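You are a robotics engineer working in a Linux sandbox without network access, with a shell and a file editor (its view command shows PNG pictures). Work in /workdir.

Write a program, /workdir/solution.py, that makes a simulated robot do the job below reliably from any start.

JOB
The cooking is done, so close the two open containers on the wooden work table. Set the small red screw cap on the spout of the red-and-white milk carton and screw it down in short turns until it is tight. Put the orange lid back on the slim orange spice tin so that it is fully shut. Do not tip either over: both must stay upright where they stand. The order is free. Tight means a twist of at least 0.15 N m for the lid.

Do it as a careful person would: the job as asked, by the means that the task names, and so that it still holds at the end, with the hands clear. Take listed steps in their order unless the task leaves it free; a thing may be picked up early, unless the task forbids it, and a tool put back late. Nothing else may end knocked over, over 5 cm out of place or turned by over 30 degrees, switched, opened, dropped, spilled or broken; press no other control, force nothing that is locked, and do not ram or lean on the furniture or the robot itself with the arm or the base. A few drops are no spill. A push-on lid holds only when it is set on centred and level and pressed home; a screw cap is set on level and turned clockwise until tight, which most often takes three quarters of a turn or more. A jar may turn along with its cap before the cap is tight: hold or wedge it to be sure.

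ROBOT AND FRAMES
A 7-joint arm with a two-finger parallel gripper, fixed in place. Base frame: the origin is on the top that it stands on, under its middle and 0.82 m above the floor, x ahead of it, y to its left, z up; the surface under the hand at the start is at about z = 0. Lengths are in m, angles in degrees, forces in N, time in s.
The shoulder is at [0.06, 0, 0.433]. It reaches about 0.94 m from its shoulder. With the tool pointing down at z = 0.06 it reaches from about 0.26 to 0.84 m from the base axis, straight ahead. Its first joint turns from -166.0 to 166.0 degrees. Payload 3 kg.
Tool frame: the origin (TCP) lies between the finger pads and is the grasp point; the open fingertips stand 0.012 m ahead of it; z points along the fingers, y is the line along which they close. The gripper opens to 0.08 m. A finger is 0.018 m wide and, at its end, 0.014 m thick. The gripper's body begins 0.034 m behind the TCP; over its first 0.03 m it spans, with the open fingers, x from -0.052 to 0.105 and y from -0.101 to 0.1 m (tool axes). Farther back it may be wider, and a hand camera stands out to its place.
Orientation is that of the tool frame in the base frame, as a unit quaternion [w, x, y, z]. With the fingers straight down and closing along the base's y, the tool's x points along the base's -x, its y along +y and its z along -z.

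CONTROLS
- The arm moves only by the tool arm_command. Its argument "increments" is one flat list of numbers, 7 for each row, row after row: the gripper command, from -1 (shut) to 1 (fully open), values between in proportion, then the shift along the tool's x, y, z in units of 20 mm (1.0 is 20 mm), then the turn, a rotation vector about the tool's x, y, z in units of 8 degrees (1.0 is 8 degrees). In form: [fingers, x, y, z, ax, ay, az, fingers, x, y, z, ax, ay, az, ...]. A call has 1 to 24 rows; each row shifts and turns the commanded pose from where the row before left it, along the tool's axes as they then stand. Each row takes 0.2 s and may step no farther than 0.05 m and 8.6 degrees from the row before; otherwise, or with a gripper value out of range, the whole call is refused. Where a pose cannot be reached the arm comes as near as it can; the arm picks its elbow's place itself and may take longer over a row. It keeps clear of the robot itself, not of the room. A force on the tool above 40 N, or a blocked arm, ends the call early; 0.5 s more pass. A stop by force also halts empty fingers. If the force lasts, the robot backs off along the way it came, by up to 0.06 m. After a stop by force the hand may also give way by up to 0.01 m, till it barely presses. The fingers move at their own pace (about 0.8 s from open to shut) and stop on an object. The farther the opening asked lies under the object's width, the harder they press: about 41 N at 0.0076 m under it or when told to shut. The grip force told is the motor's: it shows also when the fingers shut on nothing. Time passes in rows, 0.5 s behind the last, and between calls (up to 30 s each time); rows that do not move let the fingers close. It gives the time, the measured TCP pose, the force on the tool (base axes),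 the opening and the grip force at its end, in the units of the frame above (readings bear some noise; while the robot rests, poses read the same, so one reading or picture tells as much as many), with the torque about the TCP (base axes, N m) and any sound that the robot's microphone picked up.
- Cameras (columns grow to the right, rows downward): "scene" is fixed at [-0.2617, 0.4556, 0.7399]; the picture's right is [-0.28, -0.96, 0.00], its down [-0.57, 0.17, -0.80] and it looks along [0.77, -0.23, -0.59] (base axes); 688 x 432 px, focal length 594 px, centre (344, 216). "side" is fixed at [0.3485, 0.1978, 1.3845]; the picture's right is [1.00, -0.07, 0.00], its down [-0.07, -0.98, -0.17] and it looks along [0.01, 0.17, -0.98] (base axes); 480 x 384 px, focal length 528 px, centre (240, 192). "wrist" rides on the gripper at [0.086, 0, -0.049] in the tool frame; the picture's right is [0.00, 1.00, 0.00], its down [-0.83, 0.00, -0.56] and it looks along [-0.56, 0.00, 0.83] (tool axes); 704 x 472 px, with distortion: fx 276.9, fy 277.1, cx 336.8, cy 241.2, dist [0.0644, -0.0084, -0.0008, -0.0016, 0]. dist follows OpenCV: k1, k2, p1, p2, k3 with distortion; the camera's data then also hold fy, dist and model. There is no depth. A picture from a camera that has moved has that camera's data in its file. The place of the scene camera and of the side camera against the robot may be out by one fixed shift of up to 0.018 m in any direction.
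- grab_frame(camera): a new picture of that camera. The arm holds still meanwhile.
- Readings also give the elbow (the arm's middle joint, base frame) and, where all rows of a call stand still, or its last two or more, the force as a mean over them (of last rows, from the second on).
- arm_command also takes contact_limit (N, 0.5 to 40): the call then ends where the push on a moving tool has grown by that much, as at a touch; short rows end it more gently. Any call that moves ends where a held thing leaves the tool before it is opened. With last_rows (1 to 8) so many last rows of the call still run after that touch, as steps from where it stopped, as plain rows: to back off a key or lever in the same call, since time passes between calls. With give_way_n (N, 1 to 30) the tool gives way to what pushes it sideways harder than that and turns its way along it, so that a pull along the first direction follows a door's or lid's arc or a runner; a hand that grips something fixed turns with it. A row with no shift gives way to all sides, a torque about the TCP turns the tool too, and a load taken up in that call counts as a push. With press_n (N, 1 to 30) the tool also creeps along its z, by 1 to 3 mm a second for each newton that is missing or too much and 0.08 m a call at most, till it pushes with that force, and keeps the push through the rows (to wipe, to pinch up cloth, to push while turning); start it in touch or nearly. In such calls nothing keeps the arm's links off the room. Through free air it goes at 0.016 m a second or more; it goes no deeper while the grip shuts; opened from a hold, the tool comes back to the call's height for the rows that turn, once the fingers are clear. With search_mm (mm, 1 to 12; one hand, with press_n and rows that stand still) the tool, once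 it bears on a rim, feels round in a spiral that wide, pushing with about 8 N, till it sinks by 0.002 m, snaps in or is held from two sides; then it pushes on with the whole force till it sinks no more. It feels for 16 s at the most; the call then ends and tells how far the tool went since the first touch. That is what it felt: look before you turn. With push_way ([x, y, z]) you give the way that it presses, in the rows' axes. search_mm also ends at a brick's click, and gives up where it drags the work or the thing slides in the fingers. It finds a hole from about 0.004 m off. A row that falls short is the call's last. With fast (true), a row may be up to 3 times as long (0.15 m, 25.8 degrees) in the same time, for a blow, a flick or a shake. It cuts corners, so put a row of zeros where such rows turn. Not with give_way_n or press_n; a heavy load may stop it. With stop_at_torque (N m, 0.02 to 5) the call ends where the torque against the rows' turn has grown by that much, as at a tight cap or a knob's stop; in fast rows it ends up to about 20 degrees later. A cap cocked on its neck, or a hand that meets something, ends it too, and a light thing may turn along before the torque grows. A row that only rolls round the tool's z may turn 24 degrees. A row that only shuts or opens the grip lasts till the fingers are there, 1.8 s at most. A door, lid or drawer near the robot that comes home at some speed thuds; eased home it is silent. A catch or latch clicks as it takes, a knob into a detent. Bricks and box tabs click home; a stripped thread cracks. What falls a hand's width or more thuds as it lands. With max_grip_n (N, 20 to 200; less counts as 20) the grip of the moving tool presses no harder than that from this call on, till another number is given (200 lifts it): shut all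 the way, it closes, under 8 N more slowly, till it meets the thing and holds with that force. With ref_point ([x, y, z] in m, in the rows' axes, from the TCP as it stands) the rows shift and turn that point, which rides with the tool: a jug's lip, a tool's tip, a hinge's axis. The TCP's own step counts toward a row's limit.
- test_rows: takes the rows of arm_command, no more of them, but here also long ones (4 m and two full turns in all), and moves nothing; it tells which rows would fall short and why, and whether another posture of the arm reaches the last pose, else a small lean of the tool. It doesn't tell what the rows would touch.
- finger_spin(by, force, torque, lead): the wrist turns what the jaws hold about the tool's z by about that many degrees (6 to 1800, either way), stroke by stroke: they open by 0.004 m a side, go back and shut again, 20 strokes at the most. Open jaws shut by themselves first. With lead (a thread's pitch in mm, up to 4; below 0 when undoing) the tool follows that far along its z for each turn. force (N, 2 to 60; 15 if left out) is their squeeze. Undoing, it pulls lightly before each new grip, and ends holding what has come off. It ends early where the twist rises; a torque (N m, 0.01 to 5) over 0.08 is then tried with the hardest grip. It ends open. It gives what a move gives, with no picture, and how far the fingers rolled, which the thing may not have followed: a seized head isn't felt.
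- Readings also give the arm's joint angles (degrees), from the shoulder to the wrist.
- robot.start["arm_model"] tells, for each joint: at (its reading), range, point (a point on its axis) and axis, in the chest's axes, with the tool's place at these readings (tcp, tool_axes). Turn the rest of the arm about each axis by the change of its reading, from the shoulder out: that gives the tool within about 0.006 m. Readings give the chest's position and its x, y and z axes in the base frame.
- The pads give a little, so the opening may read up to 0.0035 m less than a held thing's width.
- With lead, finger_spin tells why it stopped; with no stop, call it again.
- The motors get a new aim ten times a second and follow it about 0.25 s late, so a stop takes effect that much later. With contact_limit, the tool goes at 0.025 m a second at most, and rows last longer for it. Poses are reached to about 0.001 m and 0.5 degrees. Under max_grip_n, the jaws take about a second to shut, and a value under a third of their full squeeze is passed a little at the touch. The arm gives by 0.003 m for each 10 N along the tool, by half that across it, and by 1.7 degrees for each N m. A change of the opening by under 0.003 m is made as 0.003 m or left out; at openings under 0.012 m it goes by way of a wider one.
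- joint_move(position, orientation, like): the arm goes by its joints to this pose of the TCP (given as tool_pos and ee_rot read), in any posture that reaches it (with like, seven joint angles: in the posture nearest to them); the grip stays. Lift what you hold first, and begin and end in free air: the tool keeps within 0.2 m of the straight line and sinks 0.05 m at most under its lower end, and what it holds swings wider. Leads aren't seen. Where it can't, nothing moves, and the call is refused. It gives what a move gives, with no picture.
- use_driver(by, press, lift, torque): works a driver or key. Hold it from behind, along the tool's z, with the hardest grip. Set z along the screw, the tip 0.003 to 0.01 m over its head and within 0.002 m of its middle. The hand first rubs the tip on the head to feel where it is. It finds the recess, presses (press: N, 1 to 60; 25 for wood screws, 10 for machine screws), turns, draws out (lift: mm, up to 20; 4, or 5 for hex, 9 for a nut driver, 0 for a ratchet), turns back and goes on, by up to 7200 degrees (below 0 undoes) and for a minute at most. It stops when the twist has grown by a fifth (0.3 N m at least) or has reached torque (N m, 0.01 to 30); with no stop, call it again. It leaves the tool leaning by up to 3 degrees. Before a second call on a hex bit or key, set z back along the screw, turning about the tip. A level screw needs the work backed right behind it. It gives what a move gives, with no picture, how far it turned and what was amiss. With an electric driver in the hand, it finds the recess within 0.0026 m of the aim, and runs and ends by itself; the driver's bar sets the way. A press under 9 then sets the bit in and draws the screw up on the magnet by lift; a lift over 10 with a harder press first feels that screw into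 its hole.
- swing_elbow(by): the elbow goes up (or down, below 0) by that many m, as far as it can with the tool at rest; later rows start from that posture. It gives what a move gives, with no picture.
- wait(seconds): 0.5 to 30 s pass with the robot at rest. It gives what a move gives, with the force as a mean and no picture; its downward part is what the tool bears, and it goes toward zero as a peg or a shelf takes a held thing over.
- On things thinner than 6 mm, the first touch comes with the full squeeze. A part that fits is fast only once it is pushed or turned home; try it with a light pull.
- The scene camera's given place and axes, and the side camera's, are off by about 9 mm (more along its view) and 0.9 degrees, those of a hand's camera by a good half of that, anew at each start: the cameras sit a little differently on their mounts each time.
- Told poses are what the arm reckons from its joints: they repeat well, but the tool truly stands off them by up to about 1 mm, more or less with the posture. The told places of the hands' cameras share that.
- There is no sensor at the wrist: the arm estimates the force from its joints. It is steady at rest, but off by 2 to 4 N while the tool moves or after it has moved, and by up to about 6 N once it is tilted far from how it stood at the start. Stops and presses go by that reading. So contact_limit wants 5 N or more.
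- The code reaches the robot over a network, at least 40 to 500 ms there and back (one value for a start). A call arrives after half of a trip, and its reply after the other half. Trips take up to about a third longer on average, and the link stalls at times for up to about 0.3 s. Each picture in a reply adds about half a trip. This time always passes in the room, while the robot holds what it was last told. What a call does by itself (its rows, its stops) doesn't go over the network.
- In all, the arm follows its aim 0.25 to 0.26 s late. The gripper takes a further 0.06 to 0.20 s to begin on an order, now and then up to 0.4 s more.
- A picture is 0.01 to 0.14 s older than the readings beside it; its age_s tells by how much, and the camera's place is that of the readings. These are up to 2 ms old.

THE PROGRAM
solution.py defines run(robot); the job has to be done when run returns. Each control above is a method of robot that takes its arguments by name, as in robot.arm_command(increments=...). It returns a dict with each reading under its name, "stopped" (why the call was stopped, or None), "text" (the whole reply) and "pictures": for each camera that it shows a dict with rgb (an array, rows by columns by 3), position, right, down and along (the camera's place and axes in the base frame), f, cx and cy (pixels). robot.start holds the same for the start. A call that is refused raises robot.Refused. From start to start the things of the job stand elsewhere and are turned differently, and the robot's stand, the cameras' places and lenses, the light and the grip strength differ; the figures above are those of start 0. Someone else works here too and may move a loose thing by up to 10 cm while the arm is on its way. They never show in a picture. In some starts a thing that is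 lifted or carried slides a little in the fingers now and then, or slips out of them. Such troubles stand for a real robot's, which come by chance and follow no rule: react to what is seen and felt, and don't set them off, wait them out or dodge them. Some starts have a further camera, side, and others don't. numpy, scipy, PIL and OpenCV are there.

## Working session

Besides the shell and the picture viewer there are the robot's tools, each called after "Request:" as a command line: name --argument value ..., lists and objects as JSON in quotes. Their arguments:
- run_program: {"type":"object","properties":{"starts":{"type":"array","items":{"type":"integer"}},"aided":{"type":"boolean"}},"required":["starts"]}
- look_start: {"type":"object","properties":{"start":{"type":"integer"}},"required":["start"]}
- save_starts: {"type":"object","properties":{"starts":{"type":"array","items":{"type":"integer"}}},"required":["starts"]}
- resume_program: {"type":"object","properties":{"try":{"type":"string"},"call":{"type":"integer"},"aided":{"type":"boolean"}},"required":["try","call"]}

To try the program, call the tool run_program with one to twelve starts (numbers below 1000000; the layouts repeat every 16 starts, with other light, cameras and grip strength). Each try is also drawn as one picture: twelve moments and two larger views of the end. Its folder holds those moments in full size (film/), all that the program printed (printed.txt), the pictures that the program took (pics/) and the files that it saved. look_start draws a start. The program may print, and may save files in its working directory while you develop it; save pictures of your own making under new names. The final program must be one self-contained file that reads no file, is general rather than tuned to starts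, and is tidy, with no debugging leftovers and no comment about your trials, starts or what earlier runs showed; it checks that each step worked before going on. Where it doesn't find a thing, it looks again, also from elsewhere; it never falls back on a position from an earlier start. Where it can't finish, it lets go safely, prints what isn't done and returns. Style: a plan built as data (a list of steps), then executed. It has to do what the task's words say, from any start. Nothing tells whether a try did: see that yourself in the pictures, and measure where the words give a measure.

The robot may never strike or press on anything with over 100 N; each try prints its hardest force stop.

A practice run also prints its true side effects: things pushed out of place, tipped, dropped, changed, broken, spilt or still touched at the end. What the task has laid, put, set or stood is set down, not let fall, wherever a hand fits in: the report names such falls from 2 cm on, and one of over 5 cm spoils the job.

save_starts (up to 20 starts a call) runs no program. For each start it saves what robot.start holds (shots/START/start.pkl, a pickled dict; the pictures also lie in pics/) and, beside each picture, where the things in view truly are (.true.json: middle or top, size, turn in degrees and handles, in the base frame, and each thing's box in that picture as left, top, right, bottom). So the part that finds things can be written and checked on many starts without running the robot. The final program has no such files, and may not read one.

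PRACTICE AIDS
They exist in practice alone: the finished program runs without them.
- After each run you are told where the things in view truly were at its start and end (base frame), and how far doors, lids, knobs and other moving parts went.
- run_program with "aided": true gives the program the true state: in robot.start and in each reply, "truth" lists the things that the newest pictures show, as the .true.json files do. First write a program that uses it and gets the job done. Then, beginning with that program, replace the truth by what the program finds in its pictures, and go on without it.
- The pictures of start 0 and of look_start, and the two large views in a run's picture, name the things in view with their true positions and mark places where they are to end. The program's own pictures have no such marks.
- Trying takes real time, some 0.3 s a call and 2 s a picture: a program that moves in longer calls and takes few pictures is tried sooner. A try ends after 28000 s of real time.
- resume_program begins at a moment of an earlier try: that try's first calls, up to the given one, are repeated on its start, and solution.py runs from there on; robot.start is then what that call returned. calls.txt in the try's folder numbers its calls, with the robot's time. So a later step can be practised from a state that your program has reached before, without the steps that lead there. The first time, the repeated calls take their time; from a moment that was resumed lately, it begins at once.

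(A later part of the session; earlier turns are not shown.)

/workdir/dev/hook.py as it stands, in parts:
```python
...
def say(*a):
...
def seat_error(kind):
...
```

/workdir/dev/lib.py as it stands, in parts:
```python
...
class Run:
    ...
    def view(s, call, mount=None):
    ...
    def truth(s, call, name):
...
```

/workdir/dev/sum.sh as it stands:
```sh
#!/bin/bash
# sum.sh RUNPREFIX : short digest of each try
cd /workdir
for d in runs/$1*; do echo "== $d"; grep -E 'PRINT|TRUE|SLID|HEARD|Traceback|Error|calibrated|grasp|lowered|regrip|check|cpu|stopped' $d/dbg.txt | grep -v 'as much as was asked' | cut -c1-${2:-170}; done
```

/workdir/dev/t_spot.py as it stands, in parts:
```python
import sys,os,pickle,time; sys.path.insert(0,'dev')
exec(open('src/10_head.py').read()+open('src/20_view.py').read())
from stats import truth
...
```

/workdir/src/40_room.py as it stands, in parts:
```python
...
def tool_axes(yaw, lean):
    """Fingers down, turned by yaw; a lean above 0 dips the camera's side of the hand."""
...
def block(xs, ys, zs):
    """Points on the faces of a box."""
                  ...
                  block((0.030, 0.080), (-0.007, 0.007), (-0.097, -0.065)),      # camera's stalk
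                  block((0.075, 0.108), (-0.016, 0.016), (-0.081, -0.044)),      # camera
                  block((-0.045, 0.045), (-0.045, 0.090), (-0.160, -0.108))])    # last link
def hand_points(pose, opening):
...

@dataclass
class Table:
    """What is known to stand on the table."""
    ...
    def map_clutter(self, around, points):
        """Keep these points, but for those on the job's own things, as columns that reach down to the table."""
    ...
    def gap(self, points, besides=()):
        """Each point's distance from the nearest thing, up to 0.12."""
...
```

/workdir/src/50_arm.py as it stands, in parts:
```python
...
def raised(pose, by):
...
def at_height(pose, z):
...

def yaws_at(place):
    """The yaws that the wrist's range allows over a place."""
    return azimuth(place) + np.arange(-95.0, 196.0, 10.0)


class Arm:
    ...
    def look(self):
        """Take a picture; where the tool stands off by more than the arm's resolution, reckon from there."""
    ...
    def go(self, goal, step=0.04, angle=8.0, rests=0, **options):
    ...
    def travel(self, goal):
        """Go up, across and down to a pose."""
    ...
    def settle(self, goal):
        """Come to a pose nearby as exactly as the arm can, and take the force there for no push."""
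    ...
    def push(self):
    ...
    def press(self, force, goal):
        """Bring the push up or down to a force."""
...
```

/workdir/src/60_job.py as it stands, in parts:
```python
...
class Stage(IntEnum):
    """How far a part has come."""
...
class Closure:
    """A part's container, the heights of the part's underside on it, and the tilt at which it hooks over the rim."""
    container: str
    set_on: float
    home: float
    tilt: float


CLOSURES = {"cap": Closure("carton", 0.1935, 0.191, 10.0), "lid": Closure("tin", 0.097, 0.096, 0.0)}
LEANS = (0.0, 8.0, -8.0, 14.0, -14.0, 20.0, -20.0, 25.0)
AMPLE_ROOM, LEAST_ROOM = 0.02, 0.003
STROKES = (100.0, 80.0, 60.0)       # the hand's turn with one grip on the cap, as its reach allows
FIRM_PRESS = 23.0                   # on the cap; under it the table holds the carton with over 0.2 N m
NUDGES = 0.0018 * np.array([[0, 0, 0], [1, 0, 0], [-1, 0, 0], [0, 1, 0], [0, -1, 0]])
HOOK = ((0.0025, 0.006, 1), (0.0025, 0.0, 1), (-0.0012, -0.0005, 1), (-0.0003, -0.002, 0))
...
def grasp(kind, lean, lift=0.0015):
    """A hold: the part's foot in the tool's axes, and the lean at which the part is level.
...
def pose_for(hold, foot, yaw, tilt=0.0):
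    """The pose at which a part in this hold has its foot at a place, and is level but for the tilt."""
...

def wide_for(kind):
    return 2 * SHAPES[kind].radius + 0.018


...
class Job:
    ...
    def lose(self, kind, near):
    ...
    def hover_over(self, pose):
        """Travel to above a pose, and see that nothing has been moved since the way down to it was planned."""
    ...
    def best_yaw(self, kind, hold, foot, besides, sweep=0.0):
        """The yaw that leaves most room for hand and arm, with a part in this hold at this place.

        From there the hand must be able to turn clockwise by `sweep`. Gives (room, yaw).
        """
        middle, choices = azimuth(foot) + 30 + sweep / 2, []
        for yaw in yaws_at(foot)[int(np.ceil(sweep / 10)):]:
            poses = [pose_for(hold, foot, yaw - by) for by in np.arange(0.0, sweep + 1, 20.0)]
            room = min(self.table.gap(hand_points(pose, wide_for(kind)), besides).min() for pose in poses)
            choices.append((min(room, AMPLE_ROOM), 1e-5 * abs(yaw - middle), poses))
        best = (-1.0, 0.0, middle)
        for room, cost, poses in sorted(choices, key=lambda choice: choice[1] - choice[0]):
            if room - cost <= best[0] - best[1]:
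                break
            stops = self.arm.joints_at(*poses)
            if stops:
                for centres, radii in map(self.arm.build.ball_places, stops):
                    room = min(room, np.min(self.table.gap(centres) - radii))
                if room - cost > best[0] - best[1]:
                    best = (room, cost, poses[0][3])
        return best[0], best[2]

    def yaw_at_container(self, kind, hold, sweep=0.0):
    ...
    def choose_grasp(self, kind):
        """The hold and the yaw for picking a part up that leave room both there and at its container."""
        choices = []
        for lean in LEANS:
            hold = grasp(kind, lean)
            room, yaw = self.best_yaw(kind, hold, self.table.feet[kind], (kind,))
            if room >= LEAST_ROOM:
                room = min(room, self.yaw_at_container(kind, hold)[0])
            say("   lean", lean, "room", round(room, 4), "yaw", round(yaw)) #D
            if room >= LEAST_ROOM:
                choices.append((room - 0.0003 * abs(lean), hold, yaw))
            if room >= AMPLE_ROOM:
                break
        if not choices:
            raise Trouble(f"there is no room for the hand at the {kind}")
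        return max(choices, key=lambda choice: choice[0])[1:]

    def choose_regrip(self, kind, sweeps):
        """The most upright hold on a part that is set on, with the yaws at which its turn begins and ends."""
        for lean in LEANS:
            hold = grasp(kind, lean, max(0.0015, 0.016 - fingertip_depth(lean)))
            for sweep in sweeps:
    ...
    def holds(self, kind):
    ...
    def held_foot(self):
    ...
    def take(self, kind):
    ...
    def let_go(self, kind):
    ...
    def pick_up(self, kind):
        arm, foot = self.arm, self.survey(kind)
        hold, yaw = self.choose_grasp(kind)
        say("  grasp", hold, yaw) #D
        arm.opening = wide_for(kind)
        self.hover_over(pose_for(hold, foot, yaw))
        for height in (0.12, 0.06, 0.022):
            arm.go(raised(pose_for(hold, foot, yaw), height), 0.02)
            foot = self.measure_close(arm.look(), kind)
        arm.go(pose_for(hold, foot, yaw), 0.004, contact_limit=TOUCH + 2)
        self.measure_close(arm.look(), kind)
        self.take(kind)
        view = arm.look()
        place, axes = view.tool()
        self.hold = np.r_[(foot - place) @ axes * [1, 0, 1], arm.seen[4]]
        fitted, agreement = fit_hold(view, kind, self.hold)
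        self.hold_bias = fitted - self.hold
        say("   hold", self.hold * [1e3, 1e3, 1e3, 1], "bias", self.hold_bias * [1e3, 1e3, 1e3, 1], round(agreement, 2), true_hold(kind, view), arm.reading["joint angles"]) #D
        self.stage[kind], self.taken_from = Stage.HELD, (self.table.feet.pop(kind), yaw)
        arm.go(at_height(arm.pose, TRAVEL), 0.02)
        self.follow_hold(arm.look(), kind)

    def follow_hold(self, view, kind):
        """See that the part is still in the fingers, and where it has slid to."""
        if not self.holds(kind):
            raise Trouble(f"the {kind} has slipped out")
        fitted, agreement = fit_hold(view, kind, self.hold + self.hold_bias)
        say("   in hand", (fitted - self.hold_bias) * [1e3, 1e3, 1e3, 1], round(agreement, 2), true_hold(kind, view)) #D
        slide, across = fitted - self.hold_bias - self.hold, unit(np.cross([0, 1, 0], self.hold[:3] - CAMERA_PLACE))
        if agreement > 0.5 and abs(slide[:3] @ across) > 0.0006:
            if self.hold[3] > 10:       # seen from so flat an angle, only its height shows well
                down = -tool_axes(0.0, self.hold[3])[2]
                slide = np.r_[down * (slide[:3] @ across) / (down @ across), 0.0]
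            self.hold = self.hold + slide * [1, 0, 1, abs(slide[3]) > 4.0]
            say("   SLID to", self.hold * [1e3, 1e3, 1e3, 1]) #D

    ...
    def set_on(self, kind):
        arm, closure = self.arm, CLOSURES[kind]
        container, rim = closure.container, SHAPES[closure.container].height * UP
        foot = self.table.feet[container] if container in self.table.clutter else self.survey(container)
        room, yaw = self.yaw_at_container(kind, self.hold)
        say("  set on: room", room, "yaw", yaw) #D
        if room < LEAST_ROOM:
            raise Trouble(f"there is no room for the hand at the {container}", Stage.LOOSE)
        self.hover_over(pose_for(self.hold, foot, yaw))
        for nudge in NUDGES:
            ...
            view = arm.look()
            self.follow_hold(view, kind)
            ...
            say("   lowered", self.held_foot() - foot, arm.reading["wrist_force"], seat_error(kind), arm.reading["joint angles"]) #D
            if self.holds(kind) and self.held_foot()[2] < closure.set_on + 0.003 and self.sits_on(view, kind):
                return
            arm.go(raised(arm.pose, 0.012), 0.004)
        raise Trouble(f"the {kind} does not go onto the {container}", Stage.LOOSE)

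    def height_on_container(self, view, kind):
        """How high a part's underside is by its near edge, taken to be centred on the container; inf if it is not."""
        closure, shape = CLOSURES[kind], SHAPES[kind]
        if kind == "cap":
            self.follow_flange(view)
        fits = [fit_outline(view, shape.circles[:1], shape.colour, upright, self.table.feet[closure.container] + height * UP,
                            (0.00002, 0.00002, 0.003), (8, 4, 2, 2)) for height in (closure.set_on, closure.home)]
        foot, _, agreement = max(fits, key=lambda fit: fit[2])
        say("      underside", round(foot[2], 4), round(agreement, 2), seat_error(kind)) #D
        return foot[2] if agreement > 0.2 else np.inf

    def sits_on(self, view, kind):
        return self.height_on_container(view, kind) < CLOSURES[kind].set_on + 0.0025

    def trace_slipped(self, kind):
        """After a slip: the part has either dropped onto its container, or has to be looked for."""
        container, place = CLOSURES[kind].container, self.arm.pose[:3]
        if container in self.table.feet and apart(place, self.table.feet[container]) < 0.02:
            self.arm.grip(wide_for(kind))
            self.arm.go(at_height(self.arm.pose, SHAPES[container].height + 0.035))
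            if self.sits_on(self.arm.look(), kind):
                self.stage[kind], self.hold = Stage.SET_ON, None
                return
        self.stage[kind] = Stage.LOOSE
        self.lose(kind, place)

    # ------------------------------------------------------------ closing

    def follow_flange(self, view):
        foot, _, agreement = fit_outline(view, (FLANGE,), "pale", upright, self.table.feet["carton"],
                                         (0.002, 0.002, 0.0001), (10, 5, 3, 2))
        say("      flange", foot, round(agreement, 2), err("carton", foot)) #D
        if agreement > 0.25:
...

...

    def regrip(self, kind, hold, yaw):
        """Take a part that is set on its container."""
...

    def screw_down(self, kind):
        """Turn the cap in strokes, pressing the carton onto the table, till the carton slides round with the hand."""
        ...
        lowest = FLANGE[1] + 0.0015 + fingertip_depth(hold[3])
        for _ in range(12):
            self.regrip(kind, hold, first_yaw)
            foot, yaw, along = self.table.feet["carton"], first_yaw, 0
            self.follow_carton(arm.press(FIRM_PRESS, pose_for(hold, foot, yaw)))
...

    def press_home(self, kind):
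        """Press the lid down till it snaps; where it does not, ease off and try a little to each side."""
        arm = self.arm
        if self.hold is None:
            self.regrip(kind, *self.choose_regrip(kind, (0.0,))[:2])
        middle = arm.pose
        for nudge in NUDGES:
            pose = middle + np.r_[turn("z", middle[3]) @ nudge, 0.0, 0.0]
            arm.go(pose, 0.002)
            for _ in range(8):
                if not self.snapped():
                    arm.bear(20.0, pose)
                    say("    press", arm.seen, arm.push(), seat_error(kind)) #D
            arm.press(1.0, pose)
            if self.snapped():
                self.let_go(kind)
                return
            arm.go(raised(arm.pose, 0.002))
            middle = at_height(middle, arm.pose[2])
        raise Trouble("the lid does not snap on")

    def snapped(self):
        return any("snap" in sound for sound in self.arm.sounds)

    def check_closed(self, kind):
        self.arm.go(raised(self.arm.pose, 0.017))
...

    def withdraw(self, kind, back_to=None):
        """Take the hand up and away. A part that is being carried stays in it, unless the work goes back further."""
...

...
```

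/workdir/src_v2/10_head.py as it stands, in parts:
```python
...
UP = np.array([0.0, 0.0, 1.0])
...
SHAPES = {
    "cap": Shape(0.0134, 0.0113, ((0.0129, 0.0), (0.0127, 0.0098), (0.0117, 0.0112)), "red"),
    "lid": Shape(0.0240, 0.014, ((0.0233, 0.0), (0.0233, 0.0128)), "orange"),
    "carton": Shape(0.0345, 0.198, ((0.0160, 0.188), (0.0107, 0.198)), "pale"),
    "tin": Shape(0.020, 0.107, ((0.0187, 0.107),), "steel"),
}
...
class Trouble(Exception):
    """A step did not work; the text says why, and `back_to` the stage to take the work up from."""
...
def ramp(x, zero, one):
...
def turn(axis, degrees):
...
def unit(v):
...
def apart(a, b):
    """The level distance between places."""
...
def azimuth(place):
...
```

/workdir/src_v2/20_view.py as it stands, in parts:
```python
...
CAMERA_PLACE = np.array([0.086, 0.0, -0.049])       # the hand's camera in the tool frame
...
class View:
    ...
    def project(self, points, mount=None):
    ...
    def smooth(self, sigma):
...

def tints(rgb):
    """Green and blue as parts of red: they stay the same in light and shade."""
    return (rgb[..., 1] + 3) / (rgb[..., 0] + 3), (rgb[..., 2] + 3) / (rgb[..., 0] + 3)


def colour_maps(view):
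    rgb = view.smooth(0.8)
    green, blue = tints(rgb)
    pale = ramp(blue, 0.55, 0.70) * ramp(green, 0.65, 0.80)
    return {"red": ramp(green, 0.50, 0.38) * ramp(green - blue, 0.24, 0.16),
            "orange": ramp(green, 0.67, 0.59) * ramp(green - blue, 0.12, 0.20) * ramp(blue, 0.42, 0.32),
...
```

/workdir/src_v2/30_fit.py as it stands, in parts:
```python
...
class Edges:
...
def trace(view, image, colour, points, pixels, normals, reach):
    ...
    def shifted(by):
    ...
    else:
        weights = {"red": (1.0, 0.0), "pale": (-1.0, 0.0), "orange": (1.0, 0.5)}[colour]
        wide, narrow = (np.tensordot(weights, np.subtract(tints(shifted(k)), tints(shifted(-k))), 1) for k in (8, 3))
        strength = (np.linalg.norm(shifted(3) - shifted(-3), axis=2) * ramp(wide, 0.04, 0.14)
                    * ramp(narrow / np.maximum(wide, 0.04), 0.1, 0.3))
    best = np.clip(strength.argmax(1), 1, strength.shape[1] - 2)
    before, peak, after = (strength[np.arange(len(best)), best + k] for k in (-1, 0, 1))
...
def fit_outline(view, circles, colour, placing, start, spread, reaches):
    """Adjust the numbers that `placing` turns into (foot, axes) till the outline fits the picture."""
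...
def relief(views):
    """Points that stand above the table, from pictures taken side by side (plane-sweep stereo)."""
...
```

View /workdir/v/a.png

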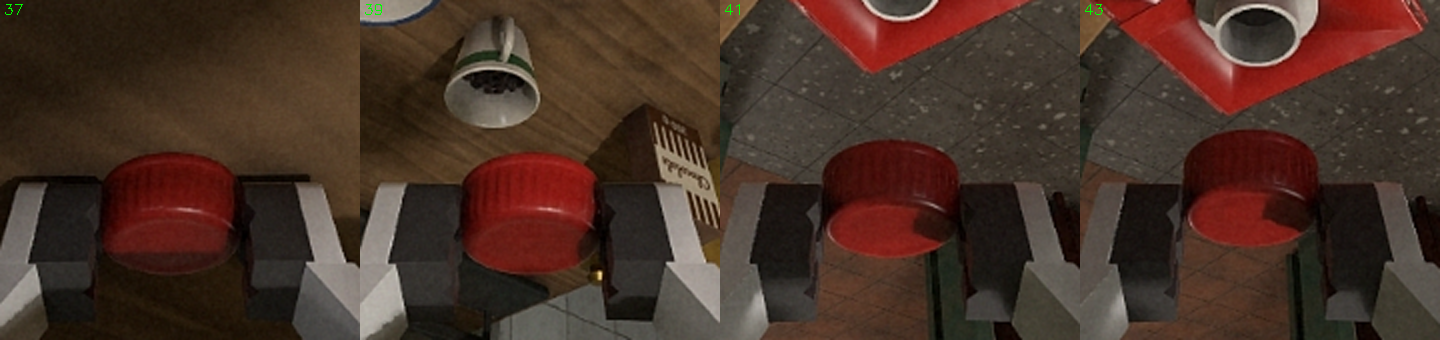

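```bash
cd /workdir && rm -rf src_v3 && cp -r src src_v3 && python - <<'E'
import re
def sub(f,a,b):
    s=open(f).read(); assert s.count(a)==1,(f,a,s.count(a)); open(f,'w').write(s.replace(a,b))
f='src/30_fit.py'
sub(f,'''        weights = {"red": (1.0, 0.0), "pale": (-1.0, 0.0), "orange": (1.0, 0.5)}[colour]
        wide, narrow = (np.tensordot(weights, np.subtract(tints(shifted(k)), tints(shifted(-k))), 1) for k in (8, 3))
        strength = (np.linalg.norm(shifted(3) - shifted(-3), axis=2) * ramp(wide, 0.04, 0.14)
                    * ramp(narrow / np.maximum(wide, 0.04), 0.1, 0.3))
''','''        strength = (shifted(-3) - shifted(3)) @ WARMTH * (-1 if colour == "pale" else 1)
''')
sub(f,'''@dataclass
class Edges:''','''WARMTH = np.array([1.0, -1.35, 0.0])    # above 0 for red and orange, 0 for wood and shadow, below 0 for white


@dataclass
class Edges:''')
f='src/20_view.py'
sub(f,'''def tints(rgb):
    """Green and blue as parts of red: they stay the same in light and shade."""
    return (rgb[..., 1] + 3) / (rgb[..., 0] + 3), (rgb[..., 2] + 3) / (rgb[..., 0] + 3)


def colour_maps(view):
    rgb = view.smooth(0.8)
    green, blue = tints(rgb)
''','''def colour_maps(view):
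    """Each pixel's colour, by green and blue as parts of red, which stay the same in light and shade."""
    rgb = view.smooth(0.8)
    green, blue = ((rgb[..., channel] + 3) / (rgb[..., 0] + 3) for channel in (1, 2))
''')
f='src/40_room.py'
sub(f,"block((0.075, 0.108), (-0.016, 0.016), (-0.081, -0.044)),","block((0.075, 0.108), (-0.016, 0.016), (-0.081, -0.048)),")
f='src/50_arm.py'
sub(f,'''def yaws_at(place):
    """The yaws that the wrist's range allows over a place."""
    return azimuth(place) + np.arange(-95.0, 196.0, 10.0)''','''def yaws_at(place, sweep=0.0):
    """The yaws over a place from which the wrist's range allows a clockwise turn by `sweep`."""
    return azimuth(place) + np.arange(sweep - 95.0, 196.0, 10.0 if sweep else 5.0)''')
f='src/60_job.py'
sub(f,'''    """A part's container, the heights of the part's underside on it, and the tilt at which it hooks over the rim."""
    container: str
    set_on: float
    home: float
    tilt: float


CLOSURES = {"cap": Closure("carton", 0.1935, 0.191, 10.0), "lid": Closure("tin", 0.097, 0.096, 0.0)}
LEANS = (0.0, 8.0, -8.0, 14.0, -14.0, 20.0, -20.0, 25.0)
''','''    """How a part goes on its container."""
    container: str
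    set_on: float       # height of the part's underside when it is set on
    home: float         # and when it is closed
    tilt: float         # at which it hooks over the rim
    play: float         # how far off centre it may sit
    circles: tuple      # those of its circles that show against the container


CLOSURES = {"cap": Closure("carton", 0.1935, 0.191, 10.0, 0.00002, SHAPES["cap"].circles[:1]),
            "lid": Closure("tin", 0.097, 0.096, 0.0, 0.0006, SHAPES["lid"].circles)}
LEANS = (0.0, 8.0, -8.0, 14.0, -14.0, 20.0, -20.0, 25.0, -25.0, 30.0)
''')
sub(f,'''FIRM_PRESS = 23.0                   # on the cap; under it the table holds the carton with over 0.2 N m
''','''CAP_PRESS = 23.0                    # under it the table holds the carton with over 0.2 N m
LID_PRESS = 20.0
''')
s=open(f).read().replace('FIRM_PRESS','CAP_PRESS'); open(f,'w').write(s)
sub(f,'''def wide_for(kind):
    return 2 * SHAPES[kind].radius + 0.018
''','''def wide_for(kind, off_centre=0.0):
    """The opening with which the fingers pass by a part."""
    return min(2 * (SHAPES[kind].radius + abs(off_centre)) + 0.018, 0.08)
''')
sub(f,'''        for yaw in yaws_at(foot)[int(np.ceil(sweep / 10)):]:
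            poses = [pose_for(hold, foot, yaw - by) for by in np.arange(0.0, sweep + 1, 20.0)]
            room = min(self.table.gap(hand_points(pose, wide_for(kind)), besides).min() for pose in poses)
''','''        for yaw in yaws_at(foot, sweep):
            poses = [pose_for(hold, foot, yaw - by) for by in np.arange(0.0, sweep + 1, 20.0)]
            room = min(self.table.gap(hand_points(pose, wide_for(kind, hold[1])), besides).min() for pose in poses)
''')
sub(f,'''        """The hold and the yaw for picking a part up that leave room both there and at its container."""
        choices = []
        for lean in LEANS:
            hold = grasp(kind, lean)
            room, yaw = self.best_yaw(kind, hold, self.table.feet[kind], (kind,))
            if room >= LEAST_ROOM:
                room = min(room, self.yaw_at_container(kind, hold)[0])
            say("   lean", lean, "room", round(room, 4), "yaw", round(yaw)) #D
            if room >= LEAST_ROOM:
                choices.append((room - 0.0003 * abs(lean), hold, yaw))
            if room >= AMPLE_ROOM:
                break
        if not choices:
            raise Trouble(f"there is no room for the hand at the {kind}")
        return max(choices, key=lambda choice: choice[0])[1:]
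''','''        """The hold and the yaw for picking a part up that leave room both there and at its container.

        In a tight place the hand may stand off centre: one finger then shoves the part to the middle.
        """
        slack, best = 0.036 - SHAPES[kind].radius, (-np.inf, None, None)
        for lean in LEANS:
            for off_centre in (0.0, slack, -slack):
                hold, cost = grasp(kind, lean) + [0, off_centre, 0, 0], 0.0003 * abs(lean) + 0.006 * bool(off_centre)
                if AMPLE_ROOM - cost <= best[0]:
                    continue
                room, yaw = self.best_yaw(kind, hold, self.table.feet[kind], (kind,))
                if room >= LEAST_ROOM:
                    room = min(room, self.yaw_at_container(kind, grasp(kind, lean))[0])
                say("   lean", lean, round(off_centre, 3), "room", round(room, 4), "yaw", round(yaw)) if room > 0 else None #D
                if room >= LEAST_ROOM and room - cost > best[0]:
                    best = (room - cost, hold, yaw)
        if best[1] is None:
            raise Trouble(f"there is no room for the hand at the {kind}")
        return best[1:]
''')
sub(f,'''        arm.opening = wide_for(kind)
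        self.hover_over(pose_for(hold, foot, yaw))''','''        arm.opening = wide_for(kind, hold[1])
        self.hover_over(pose_for(hold, foot, yaw))''')
sub(f,'''        self.stage[kind], self.taken_from = Stage.HELD, (self.table.feet.pop(kind), yaw)
''','''        self.stage[kind], self.taken_from = Stage.HELD, (self.held_foot() * [1, 1, 0], yaw)
        del self.table.feet[kind]
''')
sub(f,'''        slide, across = fitted - self.hold_bias - self.hold, unit(np.cross([0, 1, 0], self.hold[:3] - CAMERA_PLACE))
        if agreement > 0.5 and abs(slide[:3] @ across) > 0.0006:
            if self.hold[3] > 10:       # seen from so flat an angle, only its height shows well
                down = -tool_axes(0.0, self.hold[3])[2]
                slide = np.r_[down * (slide[:3] @ across) / (down @ across), 0.0]
            self.hold = self.hold + slide * [1, 0, 1, abs(slide[3]) > 4.0]
''','''        down, across_sight = -tool_axes(0.0, self.hold[3])[2], np.cross([0, 1, 0], self.hold[:3] - CAMERA_PLACE)
        slide = (fitted - self.hold_bias - self.hold)[:3] @ across_sight / (down @ across_sight)
        if agreement > 0.4 and abs(slide) > 0.001:
            self.hold = self.hold + np.r_[slide * down, 0.0]
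''')
sub(f,'"""See that the part is still in the fingers, and where it has slid to."""','"""See that the part is still in the fingers, and how far it has slid down in them."""')
sub(f,'''            if self.holds(kind) and self.held_foot()[2] < closure.set_on + 0.003 and self.sits_on(view, kind):
                return
''','''            sunk = self.holds(kind) and self.held_foot()[2] < closure.set_on + 0.003
            if sunk and (kind == "lid" or self.height_on_container(view, kind) < closure.set_on + 0.0025):
                return
''')
a=open(f).read(); i=a.index('    def height_on_container'); j=a.index('    # ------------------------------------------------------------ closing')
a=a[:i]+'''    def height_on_container(self, view, kind):
        """How high a part's underside is, taken to be centred on its container; inf if it does not show there."""
        closure = CLOSURES[kind]
        if kind == "cap":
            self.follow_flange(view)
        fits = [fit_outline(view, closure.circles, SHAPES[kind].colour, upright, self.table.feet[closure.container] + z * UP,
                            (closure.play, closure.play, 0.003), (8, 4, 2, 2)) for z in (closure.set_on, closure.home)]
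        foot, _, agreement = max(fits, key=lambda fit: fit[2])
        say("      underside", round(foot[2], 4), round(agreement, 2), seat_error(kind)) #D
        return foot[2] if agreement > 0.25 else np.inf

    def shows_below(self, kind, height):
        """Whether a part shows on its container below a height: from where the hand is, or else from higher up."""
        for _ in range(3):
            if self.height_on_container(self.arm.look(), kind) < height:
                return True
            self.arm.go(raised(self.arm.pose, 0.015), 0.006)
        return False

    def trace_slipped(self, kind):
        """After a slip: the part has either dropped onto its container, or has to be looked for."""
        closure, place = CLOSURES[kind], self.arm.pose[:3]
        self.let_go(kind)
        if apart(place, self.table.feet.get(closure.container, UP)) < 0.02:
            self.arm.go(at_height(self.arm.pose, SHAPES[closure.container].height + 0.03), 0.015)
            if self.shows_below(kind, closure.set_on + 0.0025):
                self.stage[kind] = Stage.SET_ON
                return
        self.stage[kind] = Stage.LOOSE
        self.lose(kind, place)

'''+a[j:]
i=a.index('    def regrip('); j=a.index('    def screw_down')
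a=a[:i]+'''    def regrip(self, kind, hold, yaw, way_is_clear=False):
        """Take a part that is set on its container; by way of the travel height, unless the turn there is clear."""
        arm, closure = self.arm, CLOSURES[kind]
        arm.opening = wide_for(kind)
        above = raised(pose_for(hold, self.table.feet[closure.container] + closure.home * UP, yaw), 0.017)
        arm.go(raised(arm.pose, 0.017), 0.006)
        arm.go(above) if way_is_clear else arm.travel(above)
        if not self.shows_below(kind, closure.set_on + 0.0025):
            self.lose(kind, above)
            raise Trouble(f"the {kind} does not sit on the {closure.container}", Stage.LOOSE)
        arm.settle(pose_for(hold, self.table.feet[closure.container] + closure.home * UP, yaw))
        self.take(kind)
        self.hold = hold

'''+a[j:]
a=a.replace('''        for _ in range(12):
            self.regrip(kind, hold, first_yaw)
''','''        for stroke in range(12):
            self.regrip(kind, hold, first_yaw, way_is_clear=stroke > 0)
''')
i=a.index('    def press_home'); j=a.index('    def withdraw')
a=a[:i]+'''    def press_home(self, kind):
        """Press the lid down; where it does not snap, ease off and try a little to each side."""
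        arm = self.arm
        if self.hold is None:
            self.regrip(kind, *self.choose_regrip(kind, (0.0,))[:2])
        middle = arm.pose
        for nudge in NUDGES:
            pose = middle + np.r_[turn("z", middle[3]) @ nudge, 0.0, 0.0]
            arm.go(at_height(pose, arm.pose[2]), 0.002)
            arm.press(LID_PRESS, pose)
            say("    press", arm.seen, arm.push(), seat_error(kind)) #D
            arm.press(1.0, pose)
            if any("snap" in sound for sound in arm.sounds):
                self.let_go(kind)
                return
            arm.go(raised(arm.pose, 0.002))
        self.stage[kind] = Stage.HELD
        raise Trouble("the lid does not snap on", Stage.LOOSE)

    def check_closed(self, kind):
        self.arm.go(raised(self.arm.pose, 0.017), 0.006)
        if not self.shows_below(kind, CLOSURES[kind].home + 0.0013):
            raise Trouble(f"the {kind} stands too high", Stage.SET_ON)

'''+a[j:]
open(f,'w').write(a)
E
./build.sh dev
```

```text
1290 solution.py
```

Request:
run_program --starts '[15,14,5,7]' --aided true

```text
start 15: the program ran to its end; ended at 298 s after 276 calls; force stops 0; side effects: none; picture: runs/023_start15/film.png
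truly, at the start (base frame, m): milk carton middle [0.317, 0.233, 0.099], turned -46.0 degrees; cinnamon tin middle [0.587, 0.511, 0.054], turned -31.0 degrees
truly, at the end (base frame, m): milk carton middle [0.314, 0.233, 0.099], turned -45.0 degrees; cinnamon tin middle [0.586, 0.51, 0.054], turned -30.0 degrees; cinnamon tin lid middle [0.586, 0.51, 0.103], turned 135.0 degrees; chocolate box middle [0.689, 0.385, 0.05], turned -127.0 degrees; noodle box middle [0.781, 0.463, 0.06], turned -141.0 degrees; green-banded coffee cup middle [0.574, 0.239, 0.029], turned 165.0 degrees; lid middle [0.314, 0.233, 0.196], turned 125.0 degrees; brass weight middle [0.845, 0.301, 0.022], turned -135.0 degrees; brass weight middle [0.813, 0.269, 0.018], turned -135.0 degrees; brass weight middle [0.884, 0.339, 0.03], turned -135.0 degrees; brass weight middle [0.788, 0.244, 0.014], turned -135.0 degrees
Could not pick up the cap: there is no room for the hand at the cap
Both containers are closed.

start 14: the program ran to its end; ended at 306 s after 308 calls; force stops 0; side effects: none; picture: runs/023_start14/film.png
truly, at the start (base frame, m): milk carton middle [0.561, 0.489, 0.099], turned 49.0 degrees; cinnamon tin middle [0.531, 0.595, 0.054], turned 88.0 degrees; coffee mill wheel middle [0.633, -0.082, 0.183], turned to 0.0 degrees (shut 0.0, open 360.0); almond cracker lever middle [0.528, -0.344, 0.231], turned to -0.0 degrees (shut 0.0, open 80.0); right balance pan middle [0.845, 0.031, 0.112], slid to -0.0 (shut -0.012, open 0.012); unshelled almond middle [0.418, 0.034, 0.015], turned -135.0 degrees; unshelled almond middle [0.38, -0.001, 0.015], turned -131.0 degrees; glazed bowl middle [0.47, 0.166, 0.025], turned -42.0 degrees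; unshelled almond middle [0.389, 0.06, 0.015], turned -137.0 degrees; unshelled almond middle [0.358, 0.024, 0.015], turned -145.0 degrees; unshelled almond middle [0.348, -0.036, 0.015], turned -143.0 degrees; unshelled almond middle [0.366, 0.082, 0.015], turned -131.0 degrees; almond basket middle [0.357, 0.025, 0.015], turned -135.0 degrees
truly, at the end (base frame, m): milk carton middle [0.561, 0.487, 0.099], turned 49.0 degrees; cinnamon tin middle [0.53, 0.594, 0.054], turned 88.0 degrees; lid middle [0.561, 0.487, 0.196], turned -153.0 degrees; cinnamon tin lid middle [0.53, 0.594, 0.103], turned 51.0 degrees; chocolate box middle [0.689, 0.385, 0.05], turned -127.0 degrees; noodle box middle [0.781, 0.463, 0.06], turned -141.0 degrees
truly, parts that move: coffee mill wheel turns from 0 (shut) to 360 (open) degrees: 0 at the start, 0 to 0 on the way, 0 at the end; almond cracker lever turns from 0 (shut) to 80 (open) degrees: -0 at the start, -0 to -0 on the way, -0 at the end; right balance pan slides from -12 (shut) to 12 (open) mm: -0 at the start, -0 to -0 on the way, -0 at the end; left table drawer slides from 0 (shut) to 328 (open) mm: 0 at the start, 0 to 0 on the way, 0 at the end
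Both containers are closed.

start 5: the program ran to its end; ended at 243 s after 285 calls; force stops 0; side effects: none; picture: runs/023_start5/film.png
truly, at the start (base frame, m): milk carton middle [0.197, 0.322, 0.099], turned -152.0 degrees; cinnamon tin middle [0.602, 0.488, 0.054], turned -18.0 degrees; glazed bowl middle [0.47, 0.166, 0.025], turned -42.0 degrees; lid middle [0.375, 0.262, 0.006], turned 135.0 degrees; green-banded coffee cup middle [0.574, 0.239, 0.029], turned 165.0 degrees; unshelled almond middle [0.366, 0.082, 0.015], turned -131.0 degrees; unshelled almond middle [0.389, 0.06, 0.015], turned -137.0 degrees; unshelled almond middle [0.418, 0.034, 0.015], turned -135.0 degrees; coffee mill wheel middle [0.633, -0.082, 0.183], turned to 0.0 degrees (shut 0.0, open 360.0); unshelled almond middle [0.331, 0.048, 0.015], turned -131.0 degrees; unshelled almond middle [0.358, 0.024, 0.015], turned -145.0 degrees; almond basket middle [0.357, 0.025, 0.015], turned -135.0 degrees; chocolate box middle [0.689, 0.385, 0.05], turned -127.0 degrees; unshelled almond middle [0.38, -0.001, 0.015], turned -131.0 degrees; cinnamon tin lid middle [0.453, 0.481, 0.007], turned 135.0 degrees; unshelled almond middle [0.299, 0.017, 0.015], turned -126.0 degrees
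truly, at the end (base frame, m): milk carton middle [0.199, 0.322, 0.099], turned -152.0 degrees; cinnamon tin middle [0.601, 0.488, 0.054], turned -17.0 degrees; cinnamon tin lid middle [0.601, 0.488, 0.103], turned 105.0 degrees; chocolate box middle [0.689, 0.385, 0.05], turned -127.0 degrees; noodle box middle [0.781, 0.463, 0.06], turned -141.0 degrees; green-banded coffee cup middle [0.574, 0.239, 0.029], turned 165.0 degrees; brass weight middle [0.845, 0.301, 0.022], turned -135.0 degrees; brass weight middle [0.813, 0.269, 0.018], turned -135.0 degrees; brass weight middle [0.788, 0.244, 0.014], turned -135.0 degrees; brass weight middle [0.884, 0.339, 0.03], turned -135.0 degrees; brass weight middle [0.93, 0.385, 0.038], turned -135.0 degrees; glazed bowl middle [0.47, 0.166, 0.025], turned -42.0 degrees; lid middle [0.199, 0.322, 0.196], turned -47.0 degrees
truly, parts that move: coffee mill wheel turns from 0 (shut) to 360 (open) degrees: 0 at the start, 0 to 0 on the way, 0 at the end; left table drawer slides from 0 (shut) to 328 (open) mm: 0 at the start, 0 to 0 on the way, 0 at the end
Both containers are closed.

start 7: the program ran to its end; ended at 341 s after 263 calls; force stops 0; side effects: none; picture: runs/023_start7/film.png
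truly, at the start (base frame, m): milk carton middle [0.311, 0.223, 0.099], turned 123.0 degrees; cinnamon tin middle [0.635, 0.47, 0.054], turned -17.0 degrees
truly, at the end (base frame, m): milk carton middle [0.31, 0.226, 0.099], turned 122.0 degrees; cinnamon tin middle [0.634, 0.469, 0.054], turned -17.0 degrees; cinnamon tin lid middle [0.634, 0.469, 0.103], turned 125.0 degrees; chocolate box middle [0.725, 0.421, 0.05], turned -127.0 degrees; noodle box middle [0.817, 0.499, 0.06], turned -141.0 degrees; green-banded coffee cup middle [0.609, 0.275, 0.029], turned 165.0 degrees; brass weight middle [0.849, 0.304, 0.018], turned -135.0 degrees; brass weight middle [0.824, 0.279, 0.014], turned -135.0 degrees; brass weight middle [0.88, 0.336, 0.022], turned -135.0 degrees; glazed bowl middle [0.506, 0.202, 0.025], turned -42.0 degrees; brass weight middle [0.919, 0.375, 0.03], turned -135.0 degrees; lid middle [0.31, 0.226, 0.196], turned -145.0 degrees; brass weight middle [0.965, 0.421, 0.038], turned -135.0 degrees
Both containers are closed.
```

```bash
cd /workdir && dev/sum.sh 023 200; grep -h ' lean \| hold \|in hand\|close cap' runs/023_start15/dbg.txt | cut -c1-200
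```

```text
== runs/023_start14
[13]    calibrated [7.4673 0.754  0.2739] [-0.4148  0.0435  0.2016] [0.3283 0.1258 0.2306 0.3136 0.3108] [ 0.5613  0.4878 -0.    ] err [ 0.3 -1.2]
[25]   grasp [0.     0.     0.0135 0.    ] 89.59047209321488
[53]    lowered [-0.0002  0.0002  0.1935] [-1.0, -1.0, 3.2] part [0.561, 0.489, 0.199] tilt 0 cont [0.561, 0.489] yaw 49.0 tilt 0 rel 67.0 [29.4, 43.7, 17.9, 90.0, -16.2, 48.9, -17.5]
[54]    regrip 0.0 100.0 115.98674986528462 0.02
[234] STEP check the cap 226.9
[250]   grasp [ 0.0017  0.      0.0154 14.    ] 51.53488941598358
[268]    SLID to [ 2.0105 -0.     16.7834 13.8974]
[278]    lowered [0.0003 0.0002 0.0956] [0.5, 0.4, 3.6] part [0.531, 0.595, 0.104] tilt 0 cont [0.531, 0.595] yaw 88.0 tilt 0 rel -37.0 [63.3, 65.1, -13.8, 65.7, -2.1, 49.9, 90.9]
[286]    HEARD snap
[304] STEP check the lid 301.5
[308] PRINT Both containers are closed.
[308] cpu 17.883826747
== runs/023_start15
[15]    calibrated [7.2205 2.1023 0.0126] [-0.9088  0.0598  0.1748] [0.1509 0.1681 0.3335 0.1865 0.201 ] [ 0.3165  0.2326 -0.    ] err [-0.5 -0.4]
[27] PRINT Could not pick up the cap: there is no room for the hand at the cap
[34]   grasp [ 0.0024  0.0226  0.0167 25.    ] 179.75449259847647
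[48]    SLID to [ 3.1232  0.     18.3623 24.9838]
[52]    SLID to [ 2.5174  0.     17.0623 24.9838]
[61]    lowered [-0.0007  0.0002  0.1932] [-1.4, -1.6, 3.5] part [0.316, 0.234, 0.199] tilt 0 cont [0.316, 0.234] yaw -46.0 tilt 0 rel 80.0 [76.5, -4.2, -28.8, 163.9, 95.5, 11.9, -127.3]
[62]    regrip 0.0 100.0 111.42622507852039 0.02
[196] STEP check the cap 227.0
[212]   grasp [0.     0.     0.0135 0.    ] 71.64787331517459
[242]    lowered [0.     0.0002 0.0969] [-0.3, -1.5, 3.5] part [0.586, 0.511, 0.104] tilt 0 cont [0.587, 0.511] yaw -31.0 tilt 0 rel 166.0 [50.6, 59.0, -8.6, 76.1, 10.1, 45.2, -32.1]
[250]    HEARD snap
[272] STEP check the lid 294.2
[276] PRINT Both containers are closed.
[276] cpu 61.298455013
== runs/023_start5
[13]    calibrated [-0.3     2.0116 -7.6377] [-0.0487 -0.6251 -0.4308] [0.1555 0.1251 0.1666 0.176  0.2132] [ 0.1971  0.3216 -0.0001] err [ 0.1 -0.4]
[25]   grasp [0.0008 0.     0.0147 8.    ] -0.11088082690462642
[39]    SLID to [ 0.6885  0.     12.7693  7.9549]
[52]    lowered [ 0.     -0.0007  0.1961] [-0.7, -0.8, 0.1] part [0.197, 0.322, 0.199] tilt 0 cont [0.197, 0.321] yaw -152.0 tilt 0 rel 15.0 [65.3, -4.1, 4.9, 169.1, 19.2, 8.3, -37.2]
[53]    regrip 0.0 100.0 133.5131623618114 0.02
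[207] STEP check the cap 178.2
[223]   grasp [0.     0.     0.0135 0.    ] 76.71700554563407
[238]    TRUE SLIDE cinnamon tin lid [-0.2 -0.2  5.4 58.4  0.  -0.2] -> [-0.6  0.2  6.4 35.1  0.  -0.4] z 0.263
[251]    lowered [ 0.0002 -0.0002  0.0968] [0.3, 0.1, 3.6] part [0.602, 0.488, 0.104] tilt 0 cont [0.602, 0.488] yaw -18.0 tilt 0 rel 122.0 [52.9, 59.5, -14.5, 76.1, 17.2, 46.9, -35.5]
[259]    HEARD snap
[281] STEP check the lid 239.5
[285] PRINT Both containers are closed.
[285] cpu 13.430279397
== runs/023_start7
[13]    calibrated [0.2477 0.4945 1.7021] [-0.4378  0.1986  0.1346] [0.2349 0.1507 0.279  0.1583 0.2275] [0.3112 0.2236 0.    ] err [0.2 0.6]
[25]   grasp [ -0.0024   0.       0.0167 -25.    ] 75.86287127926016
[52]    lowered [-0.0001  0.0001  0.1933] [-1.9, 0.4, 1.2] part [0.311, 0.224, 0.199] tilt 0 cont [0.311, 0.224] yaw 122.0 tilt 0 rel 3.0 [66.8, 3.6, -21.2, 150.8, -9.2, 49.9, -12.9]
[53]    regrip 0.0 100.0 110.7373765633044 0.02
[191] STEP check the cap 251.3
[207]   grasp [0.     0.     0.0135 0.    ] 76.65615560432425
[233]    lowered [0.0004 0.0002 0.097 ] [-1.6, 1.1, 1.3] part [0.635, 0.469, 0.104] tilt 0 cont [0.635, 0.469] yaw -17.0 tilt 0 rel 142.0 [51.2, 62.5, -17.0, 71.0, 19.9, 49.6, -36.3]
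[241]    HEARD snap
[259] STEP check the lid 335.4
[263] PRINT Both containers are closed.
[263] cpu 27.436124967999998
[27]    lean 25.0 0.0 room 0.0001 yaw 185
[27]    lean 25.0 0.023 room 0.0014 yaw 180
[27]    lean 30.0 0.0 room 0.0017 yaw 190
[27]    lean 30.0 0.023 room 0.0016 yaw 180
[27]    lean 30.0 -0.023 room 0.0015 yaw 215
[34]    lean 25.0 0.0 room 0.001 yaw 190
[34]    lean 25.0 0.023 room 0.0031 yaw 180
[34]    lean 25.0 -0.023 room 0.0011 yaw 200
[34]    lean 30.0 0.0 room 0.0015 yaw 175
[34]    lean 30.0 0.023 room 0.0019 yaw 180
[34]    lean 30.0 -0.023 room 0.0011 yaw 195
[38]    close cap [0.3744 0.2615 0.    ] 0.89 err [-0.6 -0.5] tool [  0.38     0.2832   0.136  179.7082  24.9917]
[40]    close cap [ 0.3745  0.261  -0.    ] 0.74 err [-0.5 -1. ] tool [  0.3788   0.2837   0.0758 179.6807  25.0329]
[42]    close cap [ 0.3744  0.2608 -0.0001] 0.72 err [-0.6 -1.2] tool [  0.3788   0.283    0.0378 179.6962  25.0122]
[44]    close cap [ 0.3743  0.2608 -0.0001] 0.62 err [-0.7 -1.2] tool [  0.3795   0.284    0.0164 179.6618  24.9995]
[46]    hold [ 2.4881  0.     16.9994 24.9838] bias [-0.4143  0.0231  0.5554  0.5975] 0.74 true mid [ 0.4 -0.9 11.4] tilt 0 [61.3, 46.8, -19.6, 124.5, 51.3, 42.5, -182.4]
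[48]    in hand [-1.849   0.1281 22.2918 29.9462] 0.54 true mid [ 0.2 -0.2 11.1] tilt 0
[52]    in hand [ 2.9446 -0.0458 16.715  25.6771] 0.84 true mid [-0.5 -0.  12.2] tilt 0
[212]    lean 0.0 0.0 room 0.02 yaw 72
[224]    hold [ 0.4999  0.     12.9847 -0.009 ] bias [-1.8261  0.0264  1.2203 -1.0989] 0.73 true mid [-1.   0.4  6. ] tilt 0 [56.3, 56.0, -5.0, 101.3, 10.1, 23.0, -27.4]
[226]    in hand [ 0.8656  0.1075 12.8298  0.7329] 0.76 true mid [-0.6 -0.1  5.8] tilt 0
[230]    in hand [ 1.0518  0.121  12.8267  1.339 ] 0.78 true mid [-0.   0.3  5.6] tilt 0
```

```bash
cd /workdir && cat > dev/t_clut.py <<'E'
import sys; sys.path.insert(0,'/workdir/dev')
from lib import *
r=Run(sys.argv[1]); calls=list(map(int,sys.argv[2:5])); kind=sys.argv[5]
NAMES = {'carton': 'milk carton', 'tin': 'cinnamon tin', 'cap': 'lid', 'lid': 'cinnamon tin lid'}
views=[r.view(c) for c in calls]
P=relief(views); T=Table()
for k,n in NAMES.items():
    for c in range(calls[-1],0,-1):
        t=r.truth(c,n)
        if t:
            if t['centre'][2]<0.1: T.feet[k]=np.r_[t['centre'][:2],0]
            if k=='carton': T.heading=t['yaw']
            break
T.map_clutter(kind,P); K=T.clutter[kind]; f=T.feet[kind]
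im=np.full((700,700,3),255,np.uint8)
def px(p): return (int(350-(p[1]-f[1])*1500),int(350-(p[0]-f[0])*1500))
for p in K[np.argsort(K[:,2])]: cv2.circle(im,px(p),2,tuple(int(x) for x in cv2.applyColorMap(np.uint8([[min(255,p[2]/0.21*255)]]),cv2.COLORMAP_JET)[0,0]),-1)
c=T.feet['carton']+np.array([[1,1,0],[1,-1,0],[-1,-1,0],[-1,1,0]])*0.0345@turn('z',T.heading).T
cv2.polylines(im,[np.array([px(p) for p in c])],True,(0,0,0))
for k in T.feet:
    if k!='carton': cv2.circle(im,px(T.feet[k]),int(SHAPES[k].radius*1500),(0,0,255))
w=views[0].rgb[:,:,::-1].copy()
for p in K:
    if apart(p,f)<0.15: cv2.circle(w,tuple(views[0].project(p).astype(int)),0,(0,255,0),-1)
cv2.imwrite('/workdir/v/a.png',np.hstack([im,cv2.resize(w,(1044,700))]))
E
python dev/t_clut.py 023_start15 23 25 27 cap
```

```text
(no output)
```

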